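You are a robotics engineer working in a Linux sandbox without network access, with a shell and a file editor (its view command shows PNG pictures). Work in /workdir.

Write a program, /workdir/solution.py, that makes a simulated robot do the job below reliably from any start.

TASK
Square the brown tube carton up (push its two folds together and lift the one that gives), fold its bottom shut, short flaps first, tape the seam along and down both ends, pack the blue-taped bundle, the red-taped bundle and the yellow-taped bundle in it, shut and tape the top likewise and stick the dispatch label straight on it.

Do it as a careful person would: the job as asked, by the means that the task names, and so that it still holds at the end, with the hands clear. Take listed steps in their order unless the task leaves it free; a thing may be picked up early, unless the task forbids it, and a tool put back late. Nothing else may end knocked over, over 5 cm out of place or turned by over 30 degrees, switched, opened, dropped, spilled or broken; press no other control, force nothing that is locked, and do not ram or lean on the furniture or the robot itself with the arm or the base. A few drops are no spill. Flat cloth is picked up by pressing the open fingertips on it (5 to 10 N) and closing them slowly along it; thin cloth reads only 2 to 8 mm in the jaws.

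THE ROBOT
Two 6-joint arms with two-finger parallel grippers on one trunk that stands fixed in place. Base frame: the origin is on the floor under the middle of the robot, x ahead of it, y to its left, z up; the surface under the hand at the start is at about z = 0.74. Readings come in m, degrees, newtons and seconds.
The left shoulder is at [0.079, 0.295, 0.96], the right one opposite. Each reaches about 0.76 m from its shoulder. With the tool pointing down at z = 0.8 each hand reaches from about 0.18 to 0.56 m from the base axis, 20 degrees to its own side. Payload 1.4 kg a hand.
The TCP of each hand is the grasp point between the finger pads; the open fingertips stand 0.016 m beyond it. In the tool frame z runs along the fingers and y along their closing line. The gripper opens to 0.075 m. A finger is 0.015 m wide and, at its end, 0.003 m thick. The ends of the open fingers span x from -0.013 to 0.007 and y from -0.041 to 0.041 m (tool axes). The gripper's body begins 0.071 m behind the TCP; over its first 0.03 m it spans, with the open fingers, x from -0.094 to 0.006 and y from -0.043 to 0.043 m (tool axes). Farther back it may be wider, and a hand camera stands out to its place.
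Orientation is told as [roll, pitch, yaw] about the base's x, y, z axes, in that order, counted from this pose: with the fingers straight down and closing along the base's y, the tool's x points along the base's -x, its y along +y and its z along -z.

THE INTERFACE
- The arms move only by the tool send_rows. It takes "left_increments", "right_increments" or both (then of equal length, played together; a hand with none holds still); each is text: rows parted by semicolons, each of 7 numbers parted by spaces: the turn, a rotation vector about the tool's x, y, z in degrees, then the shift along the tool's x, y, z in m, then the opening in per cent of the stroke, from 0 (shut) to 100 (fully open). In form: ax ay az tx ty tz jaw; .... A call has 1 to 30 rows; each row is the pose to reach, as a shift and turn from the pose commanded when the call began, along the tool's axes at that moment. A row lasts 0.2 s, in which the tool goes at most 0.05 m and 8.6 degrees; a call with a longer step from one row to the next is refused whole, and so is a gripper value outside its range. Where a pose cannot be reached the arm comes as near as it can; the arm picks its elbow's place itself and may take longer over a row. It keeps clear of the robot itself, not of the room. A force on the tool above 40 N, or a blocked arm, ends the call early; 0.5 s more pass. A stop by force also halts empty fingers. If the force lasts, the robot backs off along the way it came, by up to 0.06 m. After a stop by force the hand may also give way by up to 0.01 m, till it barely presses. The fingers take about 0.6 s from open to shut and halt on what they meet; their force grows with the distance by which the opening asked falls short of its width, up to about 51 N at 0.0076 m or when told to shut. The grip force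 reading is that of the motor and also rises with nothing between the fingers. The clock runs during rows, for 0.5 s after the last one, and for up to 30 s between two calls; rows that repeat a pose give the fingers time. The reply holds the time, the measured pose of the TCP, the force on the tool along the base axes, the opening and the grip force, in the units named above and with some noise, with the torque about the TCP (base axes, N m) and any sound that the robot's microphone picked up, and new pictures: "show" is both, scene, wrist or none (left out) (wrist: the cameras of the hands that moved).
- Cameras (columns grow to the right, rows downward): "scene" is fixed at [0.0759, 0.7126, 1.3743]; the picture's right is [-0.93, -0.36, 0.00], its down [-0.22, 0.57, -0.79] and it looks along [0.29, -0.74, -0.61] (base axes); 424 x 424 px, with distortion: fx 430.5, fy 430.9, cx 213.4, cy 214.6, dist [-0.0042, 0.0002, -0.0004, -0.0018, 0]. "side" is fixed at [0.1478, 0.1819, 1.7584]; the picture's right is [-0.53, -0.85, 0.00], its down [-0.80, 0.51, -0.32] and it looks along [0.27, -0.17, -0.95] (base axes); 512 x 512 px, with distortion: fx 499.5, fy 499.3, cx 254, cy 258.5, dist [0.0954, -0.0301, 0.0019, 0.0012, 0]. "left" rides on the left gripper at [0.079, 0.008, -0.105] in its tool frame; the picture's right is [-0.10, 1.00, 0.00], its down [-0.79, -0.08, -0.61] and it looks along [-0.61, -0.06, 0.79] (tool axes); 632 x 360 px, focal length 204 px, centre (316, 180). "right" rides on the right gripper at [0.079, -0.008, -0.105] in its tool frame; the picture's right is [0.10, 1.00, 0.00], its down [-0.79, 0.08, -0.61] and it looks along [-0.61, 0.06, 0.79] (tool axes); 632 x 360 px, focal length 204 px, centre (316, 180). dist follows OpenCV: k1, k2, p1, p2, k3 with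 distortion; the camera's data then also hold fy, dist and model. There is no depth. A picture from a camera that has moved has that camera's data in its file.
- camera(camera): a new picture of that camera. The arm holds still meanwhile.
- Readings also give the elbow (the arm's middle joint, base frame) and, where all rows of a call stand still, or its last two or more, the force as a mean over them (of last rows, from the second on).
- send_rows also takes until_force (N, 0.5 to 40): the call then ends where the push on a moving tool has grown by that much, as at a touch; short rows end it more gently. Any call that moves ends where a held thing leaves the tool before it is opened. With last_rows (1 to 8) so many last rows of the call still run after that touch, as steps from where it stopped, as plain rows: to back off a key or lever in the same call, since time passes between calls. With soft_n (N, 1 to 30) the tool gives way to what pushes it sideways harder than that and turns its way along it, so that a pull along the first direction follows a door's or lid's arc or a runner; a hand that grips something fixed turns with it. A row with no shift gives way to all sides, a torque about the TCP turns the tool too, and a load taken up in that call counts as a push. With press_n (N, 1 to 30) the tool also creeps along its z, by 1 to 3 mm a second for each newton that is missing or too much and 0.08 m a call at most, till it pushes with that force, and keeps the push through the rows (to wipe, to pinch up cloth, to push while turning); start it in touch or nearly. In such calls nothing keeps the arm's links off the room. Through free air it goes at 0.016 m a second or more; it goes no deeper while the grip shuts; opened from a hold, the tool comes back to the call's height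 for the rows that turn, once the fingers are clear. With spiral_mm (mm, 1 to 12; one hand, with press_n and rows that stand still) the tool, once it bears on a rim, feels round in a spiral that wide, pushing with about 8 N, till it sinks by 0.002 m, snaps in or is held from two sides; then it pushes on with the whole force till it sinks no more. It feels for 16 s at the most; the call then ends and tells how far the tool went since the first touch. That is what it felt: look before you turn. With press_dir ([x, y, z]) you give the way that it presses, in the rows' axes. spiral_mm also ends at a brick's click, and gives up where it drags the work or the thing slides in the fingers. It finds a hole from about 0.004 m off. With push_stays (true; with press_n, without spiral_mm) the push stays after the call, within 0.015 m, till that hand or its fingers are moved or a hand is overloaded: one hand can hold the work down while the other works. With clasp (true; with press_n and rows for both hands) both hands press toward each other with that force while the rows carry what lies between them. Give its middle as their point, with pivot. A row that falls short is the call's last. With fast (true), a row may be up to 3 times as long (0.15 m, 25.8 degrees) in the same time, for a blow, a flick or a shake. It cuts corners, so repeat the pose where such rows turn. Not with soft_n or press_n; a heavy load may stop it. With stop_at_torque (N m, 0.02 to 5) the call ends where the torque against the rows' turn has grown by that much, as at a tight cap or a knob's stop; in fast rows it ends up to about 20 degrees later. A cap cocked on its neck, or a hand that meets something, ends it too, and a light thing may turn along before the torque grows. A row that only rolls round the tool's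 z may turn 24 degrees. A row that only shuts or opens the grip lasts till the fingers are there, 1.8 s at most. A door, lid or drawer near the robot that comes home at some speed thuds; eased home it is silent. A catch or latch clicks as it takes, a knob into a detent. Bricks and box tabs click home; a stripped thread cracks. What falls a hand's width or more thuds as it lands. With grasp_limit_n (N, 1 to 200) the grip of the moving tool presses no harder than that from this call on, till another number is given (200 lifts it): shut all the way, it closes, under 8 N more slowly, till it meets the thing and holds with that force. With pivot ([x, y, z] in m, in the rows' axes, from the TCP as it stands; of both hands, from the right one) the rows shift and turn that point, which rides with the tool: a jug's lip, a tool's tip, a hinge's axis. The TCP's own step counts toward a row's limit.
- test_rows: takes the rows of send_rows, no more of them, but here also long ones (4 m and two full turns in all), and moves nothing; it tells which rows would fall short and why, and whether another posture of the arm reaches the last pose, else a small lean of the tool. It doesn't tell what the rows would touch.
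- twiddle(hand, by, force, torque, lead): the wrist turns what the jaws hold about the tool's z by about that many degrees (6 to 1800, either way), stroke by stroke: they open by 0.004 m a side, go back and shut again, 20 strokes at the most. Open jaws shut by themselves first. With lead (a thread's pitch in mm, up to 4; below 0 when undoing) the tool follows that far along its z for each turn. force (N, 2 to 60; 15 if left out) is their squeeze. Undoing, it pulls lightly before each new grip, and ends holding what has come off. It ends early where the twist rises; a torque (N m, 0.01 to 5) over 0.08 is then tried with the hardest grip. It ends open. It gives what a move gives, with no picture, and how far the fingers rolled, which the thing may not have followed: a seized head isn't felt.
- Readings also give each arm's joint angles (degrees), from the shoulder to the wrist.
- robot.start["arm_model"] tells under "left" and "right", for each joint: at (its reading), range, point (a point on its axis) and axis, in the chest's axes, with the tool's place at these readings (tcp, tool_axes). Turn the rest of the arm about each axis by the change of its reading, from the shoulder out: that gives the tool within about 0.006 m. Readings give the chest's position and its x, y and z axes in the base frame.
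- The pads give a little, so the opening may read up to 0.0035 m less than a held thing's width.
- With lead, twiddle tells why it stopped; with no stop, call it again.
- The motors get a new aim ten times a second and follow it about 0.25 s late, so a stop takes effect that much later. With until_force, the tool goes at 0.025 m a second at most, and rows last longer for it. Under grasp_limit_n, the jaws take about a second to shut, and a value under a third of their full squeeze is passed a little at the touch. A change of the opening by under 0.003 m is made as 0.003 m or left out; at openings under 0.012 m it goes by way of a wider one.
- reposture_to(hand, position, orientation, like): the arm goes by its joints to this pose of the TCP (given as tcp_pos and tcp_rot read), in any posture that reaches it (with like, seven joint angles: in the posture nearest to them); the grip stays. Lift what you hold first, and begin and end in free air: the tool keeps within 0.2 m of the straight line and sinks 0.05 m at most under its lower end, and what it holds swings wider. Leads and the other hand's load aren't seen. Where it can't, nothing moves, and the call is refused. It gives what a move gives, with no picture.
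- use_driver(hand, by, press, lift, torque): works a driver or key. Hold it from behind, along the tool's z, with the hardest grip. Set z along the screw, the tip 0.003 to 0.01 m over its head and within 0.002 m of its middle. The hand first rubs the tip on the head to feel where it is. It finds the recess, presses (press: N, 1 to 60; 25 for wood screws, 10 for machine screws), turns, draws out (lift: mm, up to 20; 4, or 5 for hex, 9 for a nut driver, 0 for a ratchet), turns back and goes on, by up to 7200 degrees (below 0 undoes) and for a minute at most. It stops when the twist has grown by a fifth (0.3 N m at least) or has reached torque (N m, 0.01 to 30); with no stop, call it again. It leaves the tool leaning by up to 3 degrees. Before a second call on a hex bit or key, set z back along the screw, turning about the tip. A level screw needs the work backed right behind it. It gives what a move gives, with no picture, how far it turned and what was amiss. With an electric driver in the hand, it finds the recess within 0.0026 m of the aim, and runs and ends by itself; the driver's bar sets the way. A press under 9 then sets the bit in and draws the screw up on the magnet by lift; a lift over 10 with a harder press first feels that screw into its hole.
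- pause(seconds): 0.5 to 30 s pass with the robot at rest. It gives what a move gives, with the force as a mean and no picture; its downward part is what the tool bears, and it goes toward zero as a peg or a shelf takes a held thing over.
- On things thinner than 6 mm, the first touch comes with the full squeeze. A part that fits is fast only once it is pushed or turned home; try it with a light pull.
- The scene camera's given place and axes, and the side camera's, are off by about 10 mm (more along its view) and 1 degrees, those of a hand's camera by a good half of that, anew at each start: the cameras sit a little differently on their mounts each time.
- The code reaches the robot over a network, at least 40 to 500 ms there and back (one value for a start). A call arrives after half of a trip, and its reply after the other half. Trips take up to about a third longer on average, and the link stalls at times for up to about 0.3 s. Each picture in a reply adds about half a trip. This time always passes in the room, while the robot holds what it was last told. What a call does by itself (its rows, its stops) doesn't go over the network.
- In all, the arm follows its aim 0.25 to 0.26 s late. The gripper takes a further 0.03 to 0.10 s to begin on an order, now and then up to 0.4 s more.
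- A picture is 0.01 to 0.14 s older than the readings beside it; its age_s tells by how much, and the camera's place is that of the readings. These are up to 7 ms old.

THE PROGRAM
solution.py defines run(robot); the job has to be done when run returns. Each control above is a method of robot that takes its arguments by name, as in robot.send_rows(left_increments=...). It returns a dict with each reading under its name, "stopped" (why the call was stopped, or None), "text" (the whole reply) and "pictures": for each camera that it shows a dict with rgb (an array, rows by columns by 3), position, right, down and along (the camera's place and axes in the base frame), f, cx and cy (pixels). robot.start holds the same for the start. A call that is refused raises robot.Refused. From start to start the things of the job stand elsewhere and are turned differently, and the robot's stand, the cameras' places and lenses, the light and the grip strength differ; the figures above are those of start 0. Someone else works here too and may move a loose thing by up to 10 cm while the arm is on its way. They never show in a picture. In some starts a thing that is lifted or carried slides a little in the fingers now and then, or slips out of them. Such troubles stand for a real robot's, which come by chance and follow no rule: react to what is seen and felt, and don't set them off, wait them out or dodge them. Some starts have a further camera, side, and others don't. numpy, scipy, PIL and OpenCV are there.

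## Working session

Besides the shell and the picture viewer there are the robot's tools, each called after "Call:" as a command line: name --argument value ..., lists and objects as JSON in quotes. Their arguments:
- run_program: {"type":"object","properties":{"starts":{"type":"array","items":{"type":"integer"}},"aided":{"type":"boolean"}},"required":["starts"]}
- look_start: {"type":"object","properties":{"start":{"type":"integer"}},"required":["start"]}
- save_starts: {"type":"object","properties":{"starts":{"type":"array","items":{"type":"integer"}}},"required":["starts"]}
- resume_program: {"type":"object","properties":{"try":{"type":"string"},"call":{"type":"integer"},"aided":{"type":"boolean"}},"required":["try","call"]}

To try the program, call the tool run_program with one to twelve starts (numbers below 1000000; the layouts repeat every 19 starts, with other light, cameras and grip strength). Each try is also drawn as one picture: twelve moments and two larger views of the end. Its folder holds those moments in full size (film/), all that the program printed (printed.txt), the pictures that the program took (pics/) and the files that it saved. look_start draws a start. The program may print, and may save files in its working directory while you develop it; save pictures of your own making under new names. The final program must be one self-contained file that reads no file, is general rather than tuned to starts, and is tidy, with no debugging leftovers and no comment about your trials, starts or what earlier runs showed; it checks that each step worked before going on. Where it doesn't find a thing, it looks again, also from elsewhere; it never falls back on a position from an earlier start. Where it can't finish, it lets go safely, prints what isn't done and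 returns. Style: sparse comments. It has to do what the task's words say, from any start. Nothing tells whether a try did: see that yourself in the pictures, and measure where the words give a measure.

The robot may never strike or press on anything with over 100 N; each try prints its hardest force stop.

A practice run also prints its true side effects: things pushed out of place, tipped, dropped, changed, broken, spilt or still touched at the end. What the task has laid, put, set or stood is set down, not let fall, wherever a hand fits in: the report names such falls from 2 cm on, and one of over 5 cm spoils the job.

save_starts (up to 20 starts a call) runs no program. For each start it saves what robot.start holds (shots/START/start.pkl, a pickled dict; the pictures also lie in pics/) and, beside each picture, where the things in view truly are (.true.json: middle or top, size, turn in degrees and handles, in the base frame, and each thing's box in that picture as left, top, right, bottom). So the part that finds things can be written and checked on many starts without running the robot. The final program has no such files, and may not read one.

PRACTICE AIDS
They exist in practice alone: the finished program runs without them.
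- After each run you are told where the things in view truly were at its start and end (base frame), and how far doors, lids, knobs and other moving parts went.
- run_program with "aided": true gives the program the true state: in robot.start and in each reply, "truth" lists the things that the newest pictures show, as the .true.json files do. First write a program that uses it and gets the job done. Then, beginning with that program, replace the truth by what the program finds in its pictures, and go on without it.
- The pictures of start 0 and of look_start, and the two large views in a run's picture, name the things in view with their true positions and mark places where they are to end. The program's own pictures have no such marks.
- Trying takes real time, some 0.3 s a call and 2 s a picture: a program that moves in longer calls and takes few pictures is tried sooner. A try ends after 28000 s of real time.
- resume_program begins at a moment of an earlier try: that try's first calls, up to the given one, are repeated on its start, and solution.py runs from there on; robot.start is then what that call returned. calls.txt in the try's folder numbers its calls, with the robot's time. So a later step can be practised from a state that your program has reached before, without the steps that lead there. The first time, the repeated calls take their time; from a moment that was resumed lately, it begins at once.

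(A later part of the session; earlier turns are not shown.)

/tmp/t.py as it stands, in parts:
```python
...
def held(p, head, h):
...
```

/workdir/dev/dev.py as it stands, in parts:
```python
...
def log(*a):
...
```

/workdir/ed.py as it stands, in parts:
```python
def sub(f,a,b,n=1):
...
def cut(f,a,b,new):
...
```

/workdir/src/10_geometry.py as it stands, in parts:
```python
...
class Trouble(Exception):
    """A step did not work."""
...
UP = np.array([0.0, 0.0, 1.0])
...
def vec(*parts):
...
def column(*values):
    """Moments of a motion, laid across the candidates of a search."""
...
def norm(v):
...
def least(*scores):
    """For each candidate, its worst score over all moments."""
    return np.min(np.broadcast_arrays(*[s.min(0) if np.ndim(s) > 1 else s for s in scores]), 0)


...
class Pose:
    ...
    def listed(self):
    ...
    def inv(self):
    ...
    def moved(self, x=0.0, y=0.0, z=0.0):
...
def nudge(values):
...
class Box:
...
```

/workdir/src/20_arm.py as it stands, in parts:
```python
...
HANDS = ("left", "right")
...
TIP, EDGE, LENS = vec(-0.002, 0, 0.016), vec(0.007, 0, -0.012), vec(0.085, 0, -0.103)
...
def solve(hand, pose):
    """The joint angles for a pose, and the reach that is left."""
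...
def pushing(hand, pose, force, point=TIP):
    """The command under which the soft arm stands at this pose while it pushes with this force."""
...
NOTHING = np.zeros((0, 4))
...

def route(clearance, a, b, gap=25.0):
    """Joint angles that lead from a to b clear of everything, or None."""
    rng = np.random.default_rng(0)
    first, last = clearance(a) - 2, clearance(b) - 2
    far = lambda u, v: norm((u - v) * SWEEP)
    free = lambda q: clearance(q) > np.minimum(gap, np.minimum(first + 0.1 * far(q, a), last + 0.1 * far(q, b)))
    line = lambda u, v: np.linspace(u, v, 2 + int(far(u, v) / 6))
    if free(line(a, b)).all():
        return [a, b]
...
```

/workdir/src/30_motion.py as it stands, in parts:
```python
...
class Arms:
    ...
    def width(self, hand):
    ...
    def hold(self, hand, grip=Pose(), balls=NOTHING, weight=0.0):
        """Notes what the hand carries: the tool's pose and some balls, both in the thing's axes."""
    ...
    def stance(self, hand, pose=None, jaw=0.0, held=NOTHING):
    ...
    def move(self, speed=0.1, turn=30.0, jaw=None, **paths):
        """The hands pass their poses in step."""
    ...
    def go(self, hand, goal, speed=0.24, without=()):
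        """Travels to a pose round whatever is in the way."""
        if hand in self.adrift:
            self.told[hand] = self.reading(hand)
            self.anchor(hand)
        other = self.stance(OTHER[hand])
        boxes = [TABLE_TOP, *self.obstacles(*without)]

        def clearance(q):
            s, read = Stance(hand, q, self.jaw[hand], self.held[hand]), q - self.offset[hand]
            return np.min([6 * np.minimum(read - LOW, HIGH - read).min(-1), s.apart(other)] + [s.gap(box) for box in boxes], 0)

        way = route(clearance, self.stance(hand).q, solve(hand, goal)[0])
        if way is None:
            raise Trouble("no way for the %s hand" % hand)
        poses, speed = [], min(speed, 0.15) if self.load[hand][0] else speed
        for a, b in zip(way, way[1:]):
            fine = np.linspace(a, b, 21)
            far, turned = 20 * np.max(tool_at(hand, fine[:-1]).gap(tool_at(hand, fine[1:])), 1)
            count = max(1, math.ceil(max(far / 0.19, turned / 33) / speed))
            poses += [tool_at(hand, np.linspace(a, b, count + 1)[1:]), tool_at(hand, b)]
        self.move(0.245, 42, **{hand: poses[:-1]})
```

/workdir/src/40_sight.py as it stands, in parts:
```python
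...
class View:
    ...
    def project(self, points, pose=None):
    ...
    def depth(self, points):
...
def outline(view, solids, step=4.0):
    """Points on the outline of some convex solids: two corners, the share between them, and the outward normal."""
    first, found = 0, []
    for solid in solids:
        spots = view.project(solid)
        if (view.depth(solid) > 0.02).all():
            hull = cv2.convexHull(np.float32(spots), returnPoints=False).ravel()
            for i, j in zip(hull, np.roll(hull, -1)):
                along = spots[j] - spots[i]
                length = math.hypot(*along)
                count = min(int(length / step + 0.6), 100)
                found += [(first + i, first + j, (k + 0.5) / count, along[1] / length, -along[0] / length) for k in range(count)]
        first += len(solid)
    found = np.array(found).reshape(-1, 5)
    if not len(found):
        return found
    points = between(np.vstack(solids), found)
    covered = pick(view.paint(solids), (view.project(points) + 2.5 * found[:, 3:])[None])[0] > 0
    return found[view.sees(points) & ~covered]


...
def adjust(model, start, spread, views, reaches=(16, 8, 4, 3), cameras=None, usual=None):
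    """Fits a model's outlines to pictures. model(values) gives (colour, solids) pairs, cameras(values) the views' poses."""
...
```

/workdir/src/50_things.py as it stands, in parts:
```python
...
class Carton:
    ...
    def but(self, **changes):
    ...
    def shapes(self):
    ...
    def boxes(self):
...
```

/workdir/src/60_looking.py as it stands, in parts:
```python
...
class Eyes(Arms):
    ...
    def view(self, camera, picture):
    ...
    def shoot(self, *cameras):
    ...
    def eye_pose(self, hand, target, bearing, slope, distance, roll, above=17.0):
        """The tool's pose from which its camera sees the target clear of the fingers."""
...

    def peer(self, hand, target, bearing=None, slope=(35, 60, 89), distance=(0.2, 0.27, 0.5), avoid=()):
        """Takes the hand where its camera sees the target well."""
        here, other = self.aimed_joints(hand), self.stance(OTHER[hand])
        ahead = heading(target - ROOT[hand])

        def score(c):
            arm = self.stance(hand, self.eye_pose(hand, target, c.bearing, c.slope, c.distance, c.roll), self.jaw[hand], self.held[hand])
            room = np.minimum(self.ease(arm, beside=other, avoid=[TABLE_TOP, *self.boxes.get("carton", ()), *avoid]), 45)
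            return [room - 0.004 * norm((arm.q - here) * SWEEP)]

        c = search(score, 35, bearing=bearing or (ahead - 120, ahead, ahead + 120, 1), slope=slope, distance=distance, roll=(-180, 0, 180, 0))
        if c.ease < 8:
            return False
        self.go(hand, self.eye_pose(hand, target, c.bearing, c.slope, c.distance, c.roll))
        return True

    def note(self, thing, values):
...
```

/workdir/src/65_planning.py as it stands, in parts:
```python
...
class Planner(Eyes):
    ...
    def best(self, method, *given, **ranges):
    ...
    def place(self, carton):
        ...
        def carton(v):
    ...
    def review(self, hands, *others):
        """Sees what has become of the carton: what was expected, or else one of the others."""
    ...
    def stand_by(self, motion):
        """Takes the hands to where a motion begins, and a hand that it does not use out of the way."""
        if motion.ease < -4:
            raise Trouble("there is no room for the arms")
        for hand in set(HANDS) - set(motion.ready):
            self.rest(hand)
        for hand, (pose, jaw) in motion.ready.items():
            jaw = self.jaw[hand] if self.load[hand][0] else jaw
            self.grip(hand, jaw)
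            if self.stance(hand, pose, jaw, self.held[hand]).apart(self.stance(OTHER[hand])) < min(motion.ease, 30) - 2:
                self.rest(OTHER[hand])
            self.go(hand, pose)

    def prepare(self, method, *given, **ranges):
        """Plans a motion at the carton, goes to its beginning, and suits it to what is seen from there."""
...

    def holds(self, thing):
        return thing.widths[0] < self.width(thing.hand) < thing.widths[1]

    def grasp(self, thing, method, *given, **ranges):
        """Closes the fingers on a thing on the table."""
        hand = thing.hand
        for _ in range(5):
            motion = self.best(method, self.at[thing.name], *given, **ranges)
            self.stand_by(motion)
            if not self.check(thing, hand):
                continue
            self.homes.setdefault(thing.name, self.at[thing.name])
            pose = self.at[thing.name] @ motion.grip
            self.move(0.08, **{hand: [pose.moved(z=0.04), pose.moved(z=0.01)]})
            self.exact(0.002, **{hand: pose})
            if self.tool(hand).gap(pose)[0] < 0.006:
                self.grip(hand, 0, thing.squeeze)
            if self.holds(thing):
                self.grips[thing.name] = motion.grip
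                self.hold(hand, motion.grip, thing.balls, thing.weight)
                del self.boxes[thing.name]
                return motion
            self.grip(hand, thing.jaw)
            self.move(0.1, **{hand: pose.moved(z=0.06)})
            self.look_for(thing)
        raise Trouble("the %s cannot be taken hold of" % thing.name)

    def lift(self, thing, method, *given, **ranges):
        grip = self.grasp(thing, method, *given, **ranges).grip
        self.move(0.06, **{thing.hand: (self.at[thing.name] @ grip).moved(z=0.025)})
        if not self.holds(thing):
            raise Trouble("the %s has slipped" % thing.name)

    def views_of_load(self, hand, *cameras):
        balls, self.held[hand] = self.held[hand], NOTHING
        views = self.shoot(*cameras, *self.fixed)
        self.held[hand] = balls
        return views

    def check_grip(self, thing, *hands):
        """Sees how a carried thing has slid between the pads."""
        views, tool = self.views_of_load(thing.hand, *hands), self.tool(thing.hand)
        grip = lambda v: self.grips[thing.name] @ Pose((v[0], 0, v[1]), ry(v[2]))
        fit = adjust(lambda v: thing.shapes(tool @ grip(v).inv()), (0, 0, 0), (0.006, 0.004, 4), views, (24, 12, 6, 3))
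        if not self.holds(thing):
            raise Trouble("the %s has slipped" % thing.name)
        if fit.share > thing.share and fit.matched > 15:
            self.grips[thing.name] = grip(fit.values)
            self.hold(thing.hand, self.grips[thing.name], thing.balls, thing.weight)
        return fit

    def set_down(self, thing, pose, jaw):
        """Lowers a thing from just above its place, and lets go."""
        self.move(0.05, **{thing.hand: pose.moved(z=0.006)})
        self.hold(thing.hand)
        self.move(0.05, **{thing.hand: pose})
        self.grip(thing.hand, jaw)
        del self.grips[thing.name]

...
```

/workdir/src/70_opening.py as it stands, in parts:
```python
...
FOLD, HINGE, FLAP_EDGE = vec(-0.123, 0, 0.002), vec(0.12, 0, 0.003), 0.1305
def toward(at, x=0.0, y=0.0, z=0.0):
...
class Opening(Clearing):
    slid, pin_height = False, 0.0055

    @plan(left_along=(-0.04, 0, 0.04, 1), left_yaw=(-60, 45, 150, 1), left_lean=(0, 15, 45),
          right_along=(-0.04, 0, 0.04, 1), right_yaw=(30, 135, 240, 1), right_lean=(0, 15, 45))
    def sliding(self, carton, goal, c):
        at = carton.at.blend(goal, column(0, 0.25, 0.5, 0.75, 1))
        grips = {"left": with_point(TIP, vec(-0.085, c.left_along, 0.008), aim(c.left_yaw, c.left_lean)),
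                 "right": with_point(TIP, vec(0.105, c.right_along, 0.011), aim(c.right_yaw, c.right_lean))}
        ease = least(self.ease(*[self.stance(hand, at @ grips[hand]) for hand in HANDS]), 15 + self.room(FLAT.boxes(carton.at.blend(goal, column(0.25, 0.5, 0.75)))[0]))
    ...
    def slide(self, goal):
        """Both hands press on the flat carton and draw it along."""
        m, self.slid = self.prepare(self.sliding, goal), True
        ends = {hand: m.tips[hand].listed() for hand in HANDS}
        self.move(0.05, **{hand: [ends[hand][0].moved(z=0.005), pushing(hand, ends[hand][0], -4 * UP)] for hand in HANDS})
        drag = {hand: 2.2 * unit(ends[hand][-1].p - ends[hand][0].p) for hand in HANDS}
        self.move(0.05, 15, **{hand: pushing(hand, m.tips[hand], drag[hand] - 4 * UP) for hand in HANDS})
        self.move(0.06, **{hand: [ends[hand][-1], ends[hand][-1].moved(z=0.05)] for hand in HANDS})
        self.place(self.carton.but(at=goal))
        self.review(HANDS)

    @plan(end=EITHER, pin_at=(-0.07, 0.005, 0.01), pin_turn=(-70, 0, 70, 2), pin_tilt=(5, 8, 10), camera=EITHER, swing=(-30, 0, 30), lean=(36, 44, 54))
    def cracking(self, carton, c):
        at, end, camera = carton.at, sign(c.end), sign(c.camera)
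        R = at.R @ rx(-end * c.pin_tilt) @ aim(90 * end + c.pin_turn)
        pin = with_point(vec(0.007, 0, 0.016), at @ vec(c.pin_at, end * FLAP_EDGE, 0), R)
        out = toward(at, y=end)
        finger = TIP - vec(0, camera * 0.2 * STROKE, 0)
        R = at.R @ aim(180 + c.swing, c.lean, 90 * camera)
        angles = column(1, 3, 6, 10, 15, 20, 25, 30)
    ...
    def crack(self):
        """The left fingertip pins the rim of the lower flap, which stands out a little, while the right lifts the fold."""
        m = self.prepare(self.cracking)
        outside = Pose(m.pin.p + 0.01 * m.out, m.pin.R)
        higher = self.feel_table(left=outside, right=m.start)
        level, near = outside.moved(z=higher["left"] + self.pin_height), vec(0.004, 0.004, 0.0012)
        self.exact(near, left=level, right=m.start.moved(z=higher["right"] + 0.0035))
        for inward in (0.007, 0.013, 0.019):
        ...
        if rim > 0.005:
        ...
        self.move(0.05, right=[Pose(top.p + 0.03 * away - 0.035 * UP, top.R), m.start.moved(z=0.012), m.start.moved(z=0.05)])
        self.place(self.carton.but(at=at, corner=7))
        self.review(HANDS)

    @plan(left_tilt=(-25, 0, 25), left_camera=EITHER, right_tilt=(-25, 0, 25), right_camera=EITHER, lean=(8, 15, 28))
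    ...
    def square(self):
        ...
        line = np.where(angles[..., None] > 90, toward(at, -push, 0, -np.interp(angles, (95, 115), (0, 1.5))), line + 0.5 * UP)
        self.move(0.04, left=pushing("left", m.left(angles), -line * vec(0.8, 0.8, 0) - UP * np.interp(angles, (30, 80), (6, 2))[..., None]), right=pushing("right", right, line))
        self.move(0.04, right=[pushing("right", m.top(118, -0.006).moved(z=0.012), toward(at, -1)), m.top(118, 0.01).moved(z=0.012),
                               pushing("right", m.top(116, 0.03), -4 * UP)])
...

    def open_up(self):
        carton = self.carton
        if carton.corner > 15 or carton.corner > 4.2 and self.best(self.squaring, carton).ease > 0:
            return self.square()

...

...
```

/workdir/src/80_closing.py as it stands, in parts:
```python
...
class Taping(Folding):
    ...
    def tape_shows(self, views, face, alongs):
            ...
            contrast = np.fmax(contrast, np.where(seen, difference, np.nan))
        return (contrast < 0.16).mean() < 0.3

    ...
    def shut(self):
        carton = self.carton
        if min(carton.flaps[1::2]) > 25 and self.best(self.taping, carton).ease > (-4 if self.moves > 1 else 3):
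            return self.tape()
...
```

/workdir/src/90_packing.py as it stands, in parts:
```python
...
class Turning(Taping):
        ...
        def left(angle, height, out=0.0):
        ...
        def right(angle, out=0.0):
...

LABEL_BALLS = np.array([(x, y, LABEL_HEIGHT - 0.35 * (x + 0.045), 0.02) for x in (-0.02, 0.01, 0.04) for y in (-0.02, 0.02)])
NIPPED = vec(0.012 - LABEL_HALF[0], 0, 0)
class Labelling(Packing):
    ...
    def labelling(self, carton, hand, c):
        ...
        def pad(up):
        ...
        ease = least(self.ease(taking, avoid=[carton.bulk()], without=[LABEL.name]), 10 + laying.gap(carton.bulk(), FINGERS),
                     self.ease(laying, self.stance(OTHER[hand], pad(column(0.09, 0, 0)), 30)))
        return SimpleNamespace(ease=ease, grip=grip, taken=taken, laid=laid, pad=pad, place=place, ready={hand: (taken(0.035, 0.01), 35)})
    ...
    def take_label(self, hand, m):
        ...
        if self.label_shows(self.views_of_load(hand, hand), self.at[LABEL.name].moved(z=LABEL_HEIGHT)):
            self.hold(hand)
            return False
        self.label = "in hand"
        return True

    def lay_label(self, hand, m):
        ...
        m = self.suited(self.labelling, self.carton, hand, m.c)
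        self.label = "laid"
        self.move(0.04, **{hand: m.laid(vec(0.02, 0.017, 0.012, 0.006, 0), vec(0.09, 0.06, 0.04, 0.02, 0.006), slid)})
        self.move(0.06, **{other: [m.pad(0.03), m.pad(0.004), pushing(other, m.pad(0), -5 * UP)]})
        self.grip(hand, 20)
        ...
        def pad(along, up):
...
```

```bash
cd /workdir && cp -r src old/src_104 && cat > /tmp/e.py <<'E'
from ed import *
# soft minimum
sub('10','''    """For each candidate, its worst score over all moments."""
    return np.min(np.broadcast_arrays(*[s.min(0) if np.ndim(s) > 1 else s for s in scores]), 0)''',
'''    """For each candidate, its worst score over all moments; a little less where others are nearly as bad."""
    scores = np.array(np.broadcast_arrays(*[s.min(0) if np.ndim(s) > 1 else s for s in scores]))
    return scores.min(0) - 2.5 * np.log(np.exp((scores.min(0) - scores) / 2.5).sum(0))''')
sub('20','def route(clearance, a, b, gap=25.0):','def route(clearance, a, b, gap):')
sub('30','''        way = route(clearance, self.stance(hand).q, solve(hand, goal)[0])
        if way is None:
            raise Trouble("no way for the %s hand" % hand)
''','''        for gap in (25, 12, 4):
            way = route(clearance, self.stance(hand).q, solve(hand, goal)[0], gap)
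            if way:
                break
        else:
            raise Trouble("no way for the %s hand" % hand)
''')
sub('40','''        spots = view.project(solid)
        if (view.depth(solid) > 0.02).all():
            hull = cv2.convexHull(np.float32(spots), returnPoints=False).ravel()
''','''        spots, ahead = view.project(solid), np.flatnonzero(view.depth(solid) > 0.012)
        if len(ahead) > 2:
            hull = ahead[cv2.convexHull(np.float32(spots[ahead]), returnPoints=False).ravel()]
''')
sub('60','''                    self.go(hand, pose)
                    views += self.shoot(hand)
''','''                    if self.reach(hand, pose):
                        views += self.shoot(hand)
''')
sub('60','''        if c.ease < 8:
            return False
        self.go(hand, self.eye_pose(hand, target, c.bearing, c.slope, c.distance, c.roll))
        return True
''','''        return c.ease > 6 and self.reach(hand, self.eye_pose(hand, target, c.bearing, c.slope, c.distance, c.roll))
''')
sub('60','''    def peer(self''','''    def reach(self, hand, pose):
        try:
            self.go(hand, pose)
        except Trouble:
            return False
        return True

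    def peer(self''')
sub('65','if motion.ease < -4:','if motion.ease < -7:')
cut('65','    def holds(self, thing):','    def grasp(','''    def holds(self, thing):
        return self.width(thing.hand) > thing.widths[0]

''')
sub('65','''            if self.holds(thing):
                self.grips[thing.name] = motion.grip''','''            if self.holds(thing) and self.width(hand) < thing.widths[1]:
                self.grips[thing.name] = motion.grip''')
cut('65','    def lift(self','    def set_down(','''    def lift(self, thing, method, *given, **ranges):
        grip = self.grasp(thing, method, *given, **ranges).grip
        self.move(0.06, **{thing.hand: (self.at[thing.name] @ grip).moved(z=0.025)})
        self.check_grip(thing, thing.hand)

    def views_of_load(self, hand, *cameras):
        balls, self.held[hand] = self.held[hand], NOTHING
        views = self.shoot(*cameras, *self.fixed)
        self.held[hand] = balls
        return views

    def check_grip(self, thing, *hands):
        """Sees how a carried thing has slid between the pads. A little is allowed for; after more it has to be taken anew."""
        views, tool, meant = self.views_of_load(thing.hand, *hands), self.tool(thing.hand), self.grips[thing.name]
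        if not self.holds(thing):
            raise Trouble("the %s has slipped out" % thing.name)
        fits = [adjust(lambda v: thing.shapes(tool @ nudge(v) @ meant.inv()), (0, 0, down, 0, tilt, 0), (0.006, 0.002, 0.005, 1.5, 4, 1), views, (24, 12, 6, 3))
                for down, tilt in ((0, 0), (0.012, 0), (0.026, 0), (0, -12), (0, 12))]
        fit = max(fits, key=lambda fit: fit.share * (1.15 if fit is fits[0] else 1))
        if fit.share > 0.4 and fit.matched > 15:
            self.grips[thing.name] = meant @ nudge(fit.values * (1, 0, 1, 0, 1, 0)).inv()
            self.hold(thing.hand, self.grips[thing.name], thing.balls, thing.weight)
            if norm(fit.values[:3]) > 0.012 or abs(fit.values[4]) > 7:
                raise Trouble("the %s has slid in the fingers" % thing.name)
        return fit

''')
# crack
sub('70','pin_turn=(-70, 0, 70, 2), pin_tilt=(5, 8, 10)','pin_turn=(-36, 0, 36, 3), pin_tilt=(7, 9, 10)')
sub('70','    slid, pin_height = False, 0.0055','    slid, cracked, pin_height = False, False, 0.0055')
sub('70','''        self.place(self.carton.but(at=at, corner=7))
        self.review(HANDS)
''','''        self.place(self.carton.but(at=at, corner=6))
        self.cracked = True
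        self.review(HANDS)
''')
sub('70','''        self.move(0.04, left=pushing("left", m.left(angles), -line * vec(0.8, 0.8, 0) - UP * np.interp(angles, (30, 80), (6, 2))[..., None]), right=pushing("right", right, line))
''','''        backing = -line * vec(0.8, 0.8, 0) - UP * np.interp(angles, (30, 80), (6, 2))[..., None]
        lefts, rights = pushing("left", m.left(angles), backing).listed(), pushing("right", right, line).listed()
        half, self.cracked = max(3, int((angles < 48).sum())), False
        self.move(0.04, left=lefts[:half], right=rights[:half])
        between = (self.tool("right") @ TIP - self.tool("left") @ TIP) - (right.listed()[half - 1] @ TIP - at @ FOLD)
        if between @ toward(at, 1) > 0.025:
            self.move(0.05, left=[*lefts[half - 1::-1], m.ready["left"][0]], right=[*rights[half - 1::-1], m.right(first, 0.03), m.right(first, 0.03).moved(z=0.03)])
            raise Trouble("the tube has stayed flat")
        self.move(0.04, left=lefts[half:], right=rights[half:])
''')
sub('70','if carton.corner > 15 or carton.corner > 4.2 and self.best(self.squaring, carton).ease > 0:','if carton.corner > 15 or self.cracked:')
sub('70','''        m, self.slid = self.prepare(self.sliding, goal), True''','''        m, self.slid, self.cracked = self.prepare(self.sliding, goal), True, False''')
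sub('80','return (contrast < 0.16).mean() < 0.3','return (contrast < 0.07).mean() < 0.4')
sub('80','(-4 if self.moves > 1 else 3)','(-7 if self.moves > 1 else 1)')
# label
sub('90','''        self.hold(hand)
        self.boxes["label in hand"] = [Box(m.place, (-0.05, -0.04, 0), (0.08, 0.04, 0.07))]
        self.go(other, m.pad(0.1))
        del self.boxes["label in hand"]
''','''        self.go(other, m.pad(0.11))
''')
sub('90','''        self.label = "laid"
''','''        self.label = "laid"
        self.hold(hand)
''')
sub('90','pad(column(0.09, 0, 0)), 30)','pad(column(0.11, 0, 0)), 30)')
sub('90','LABEL_HEIGHT - 0.35 * (x + 0.045), 0.02) for x in (-0.02, 0.01, 0.04) for y in (-0.02, 0.02)])','LABEL_HEIGHT - 0.008 - 0.35 * (x + 0.045), 0.016) for x in (-0.02, 0.01, 0.04) for y in (-0.024, 0, 0.024)])')
E
python3 /tmp/e.py 2>&1 || PYTHONPATH=. python3 /tmp/e.py; cat ed.py
```

```text
def sub(f,a,b,n=1):
    f=[g for g in __import__('glob').glob('/workdir/src/%s*'%f)][0] if f.isdigit() else f
    s=open(f).read(); assert a in s,(f,a); open(f,'w').write(s.replace(a,b) if n==0 else s.replace(a,b,n))
def cut(f,a,b,new):
    f=[g for g in __import__('glob').glob('/workdir/src/%s*'%f)][0] if f.isdigit() else f
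    s=open(f).read(); i=s.index(a); j=s.index(b,i+1) if b else len(s); open(f,'w').write(s[:i]+new+s[j:])
```

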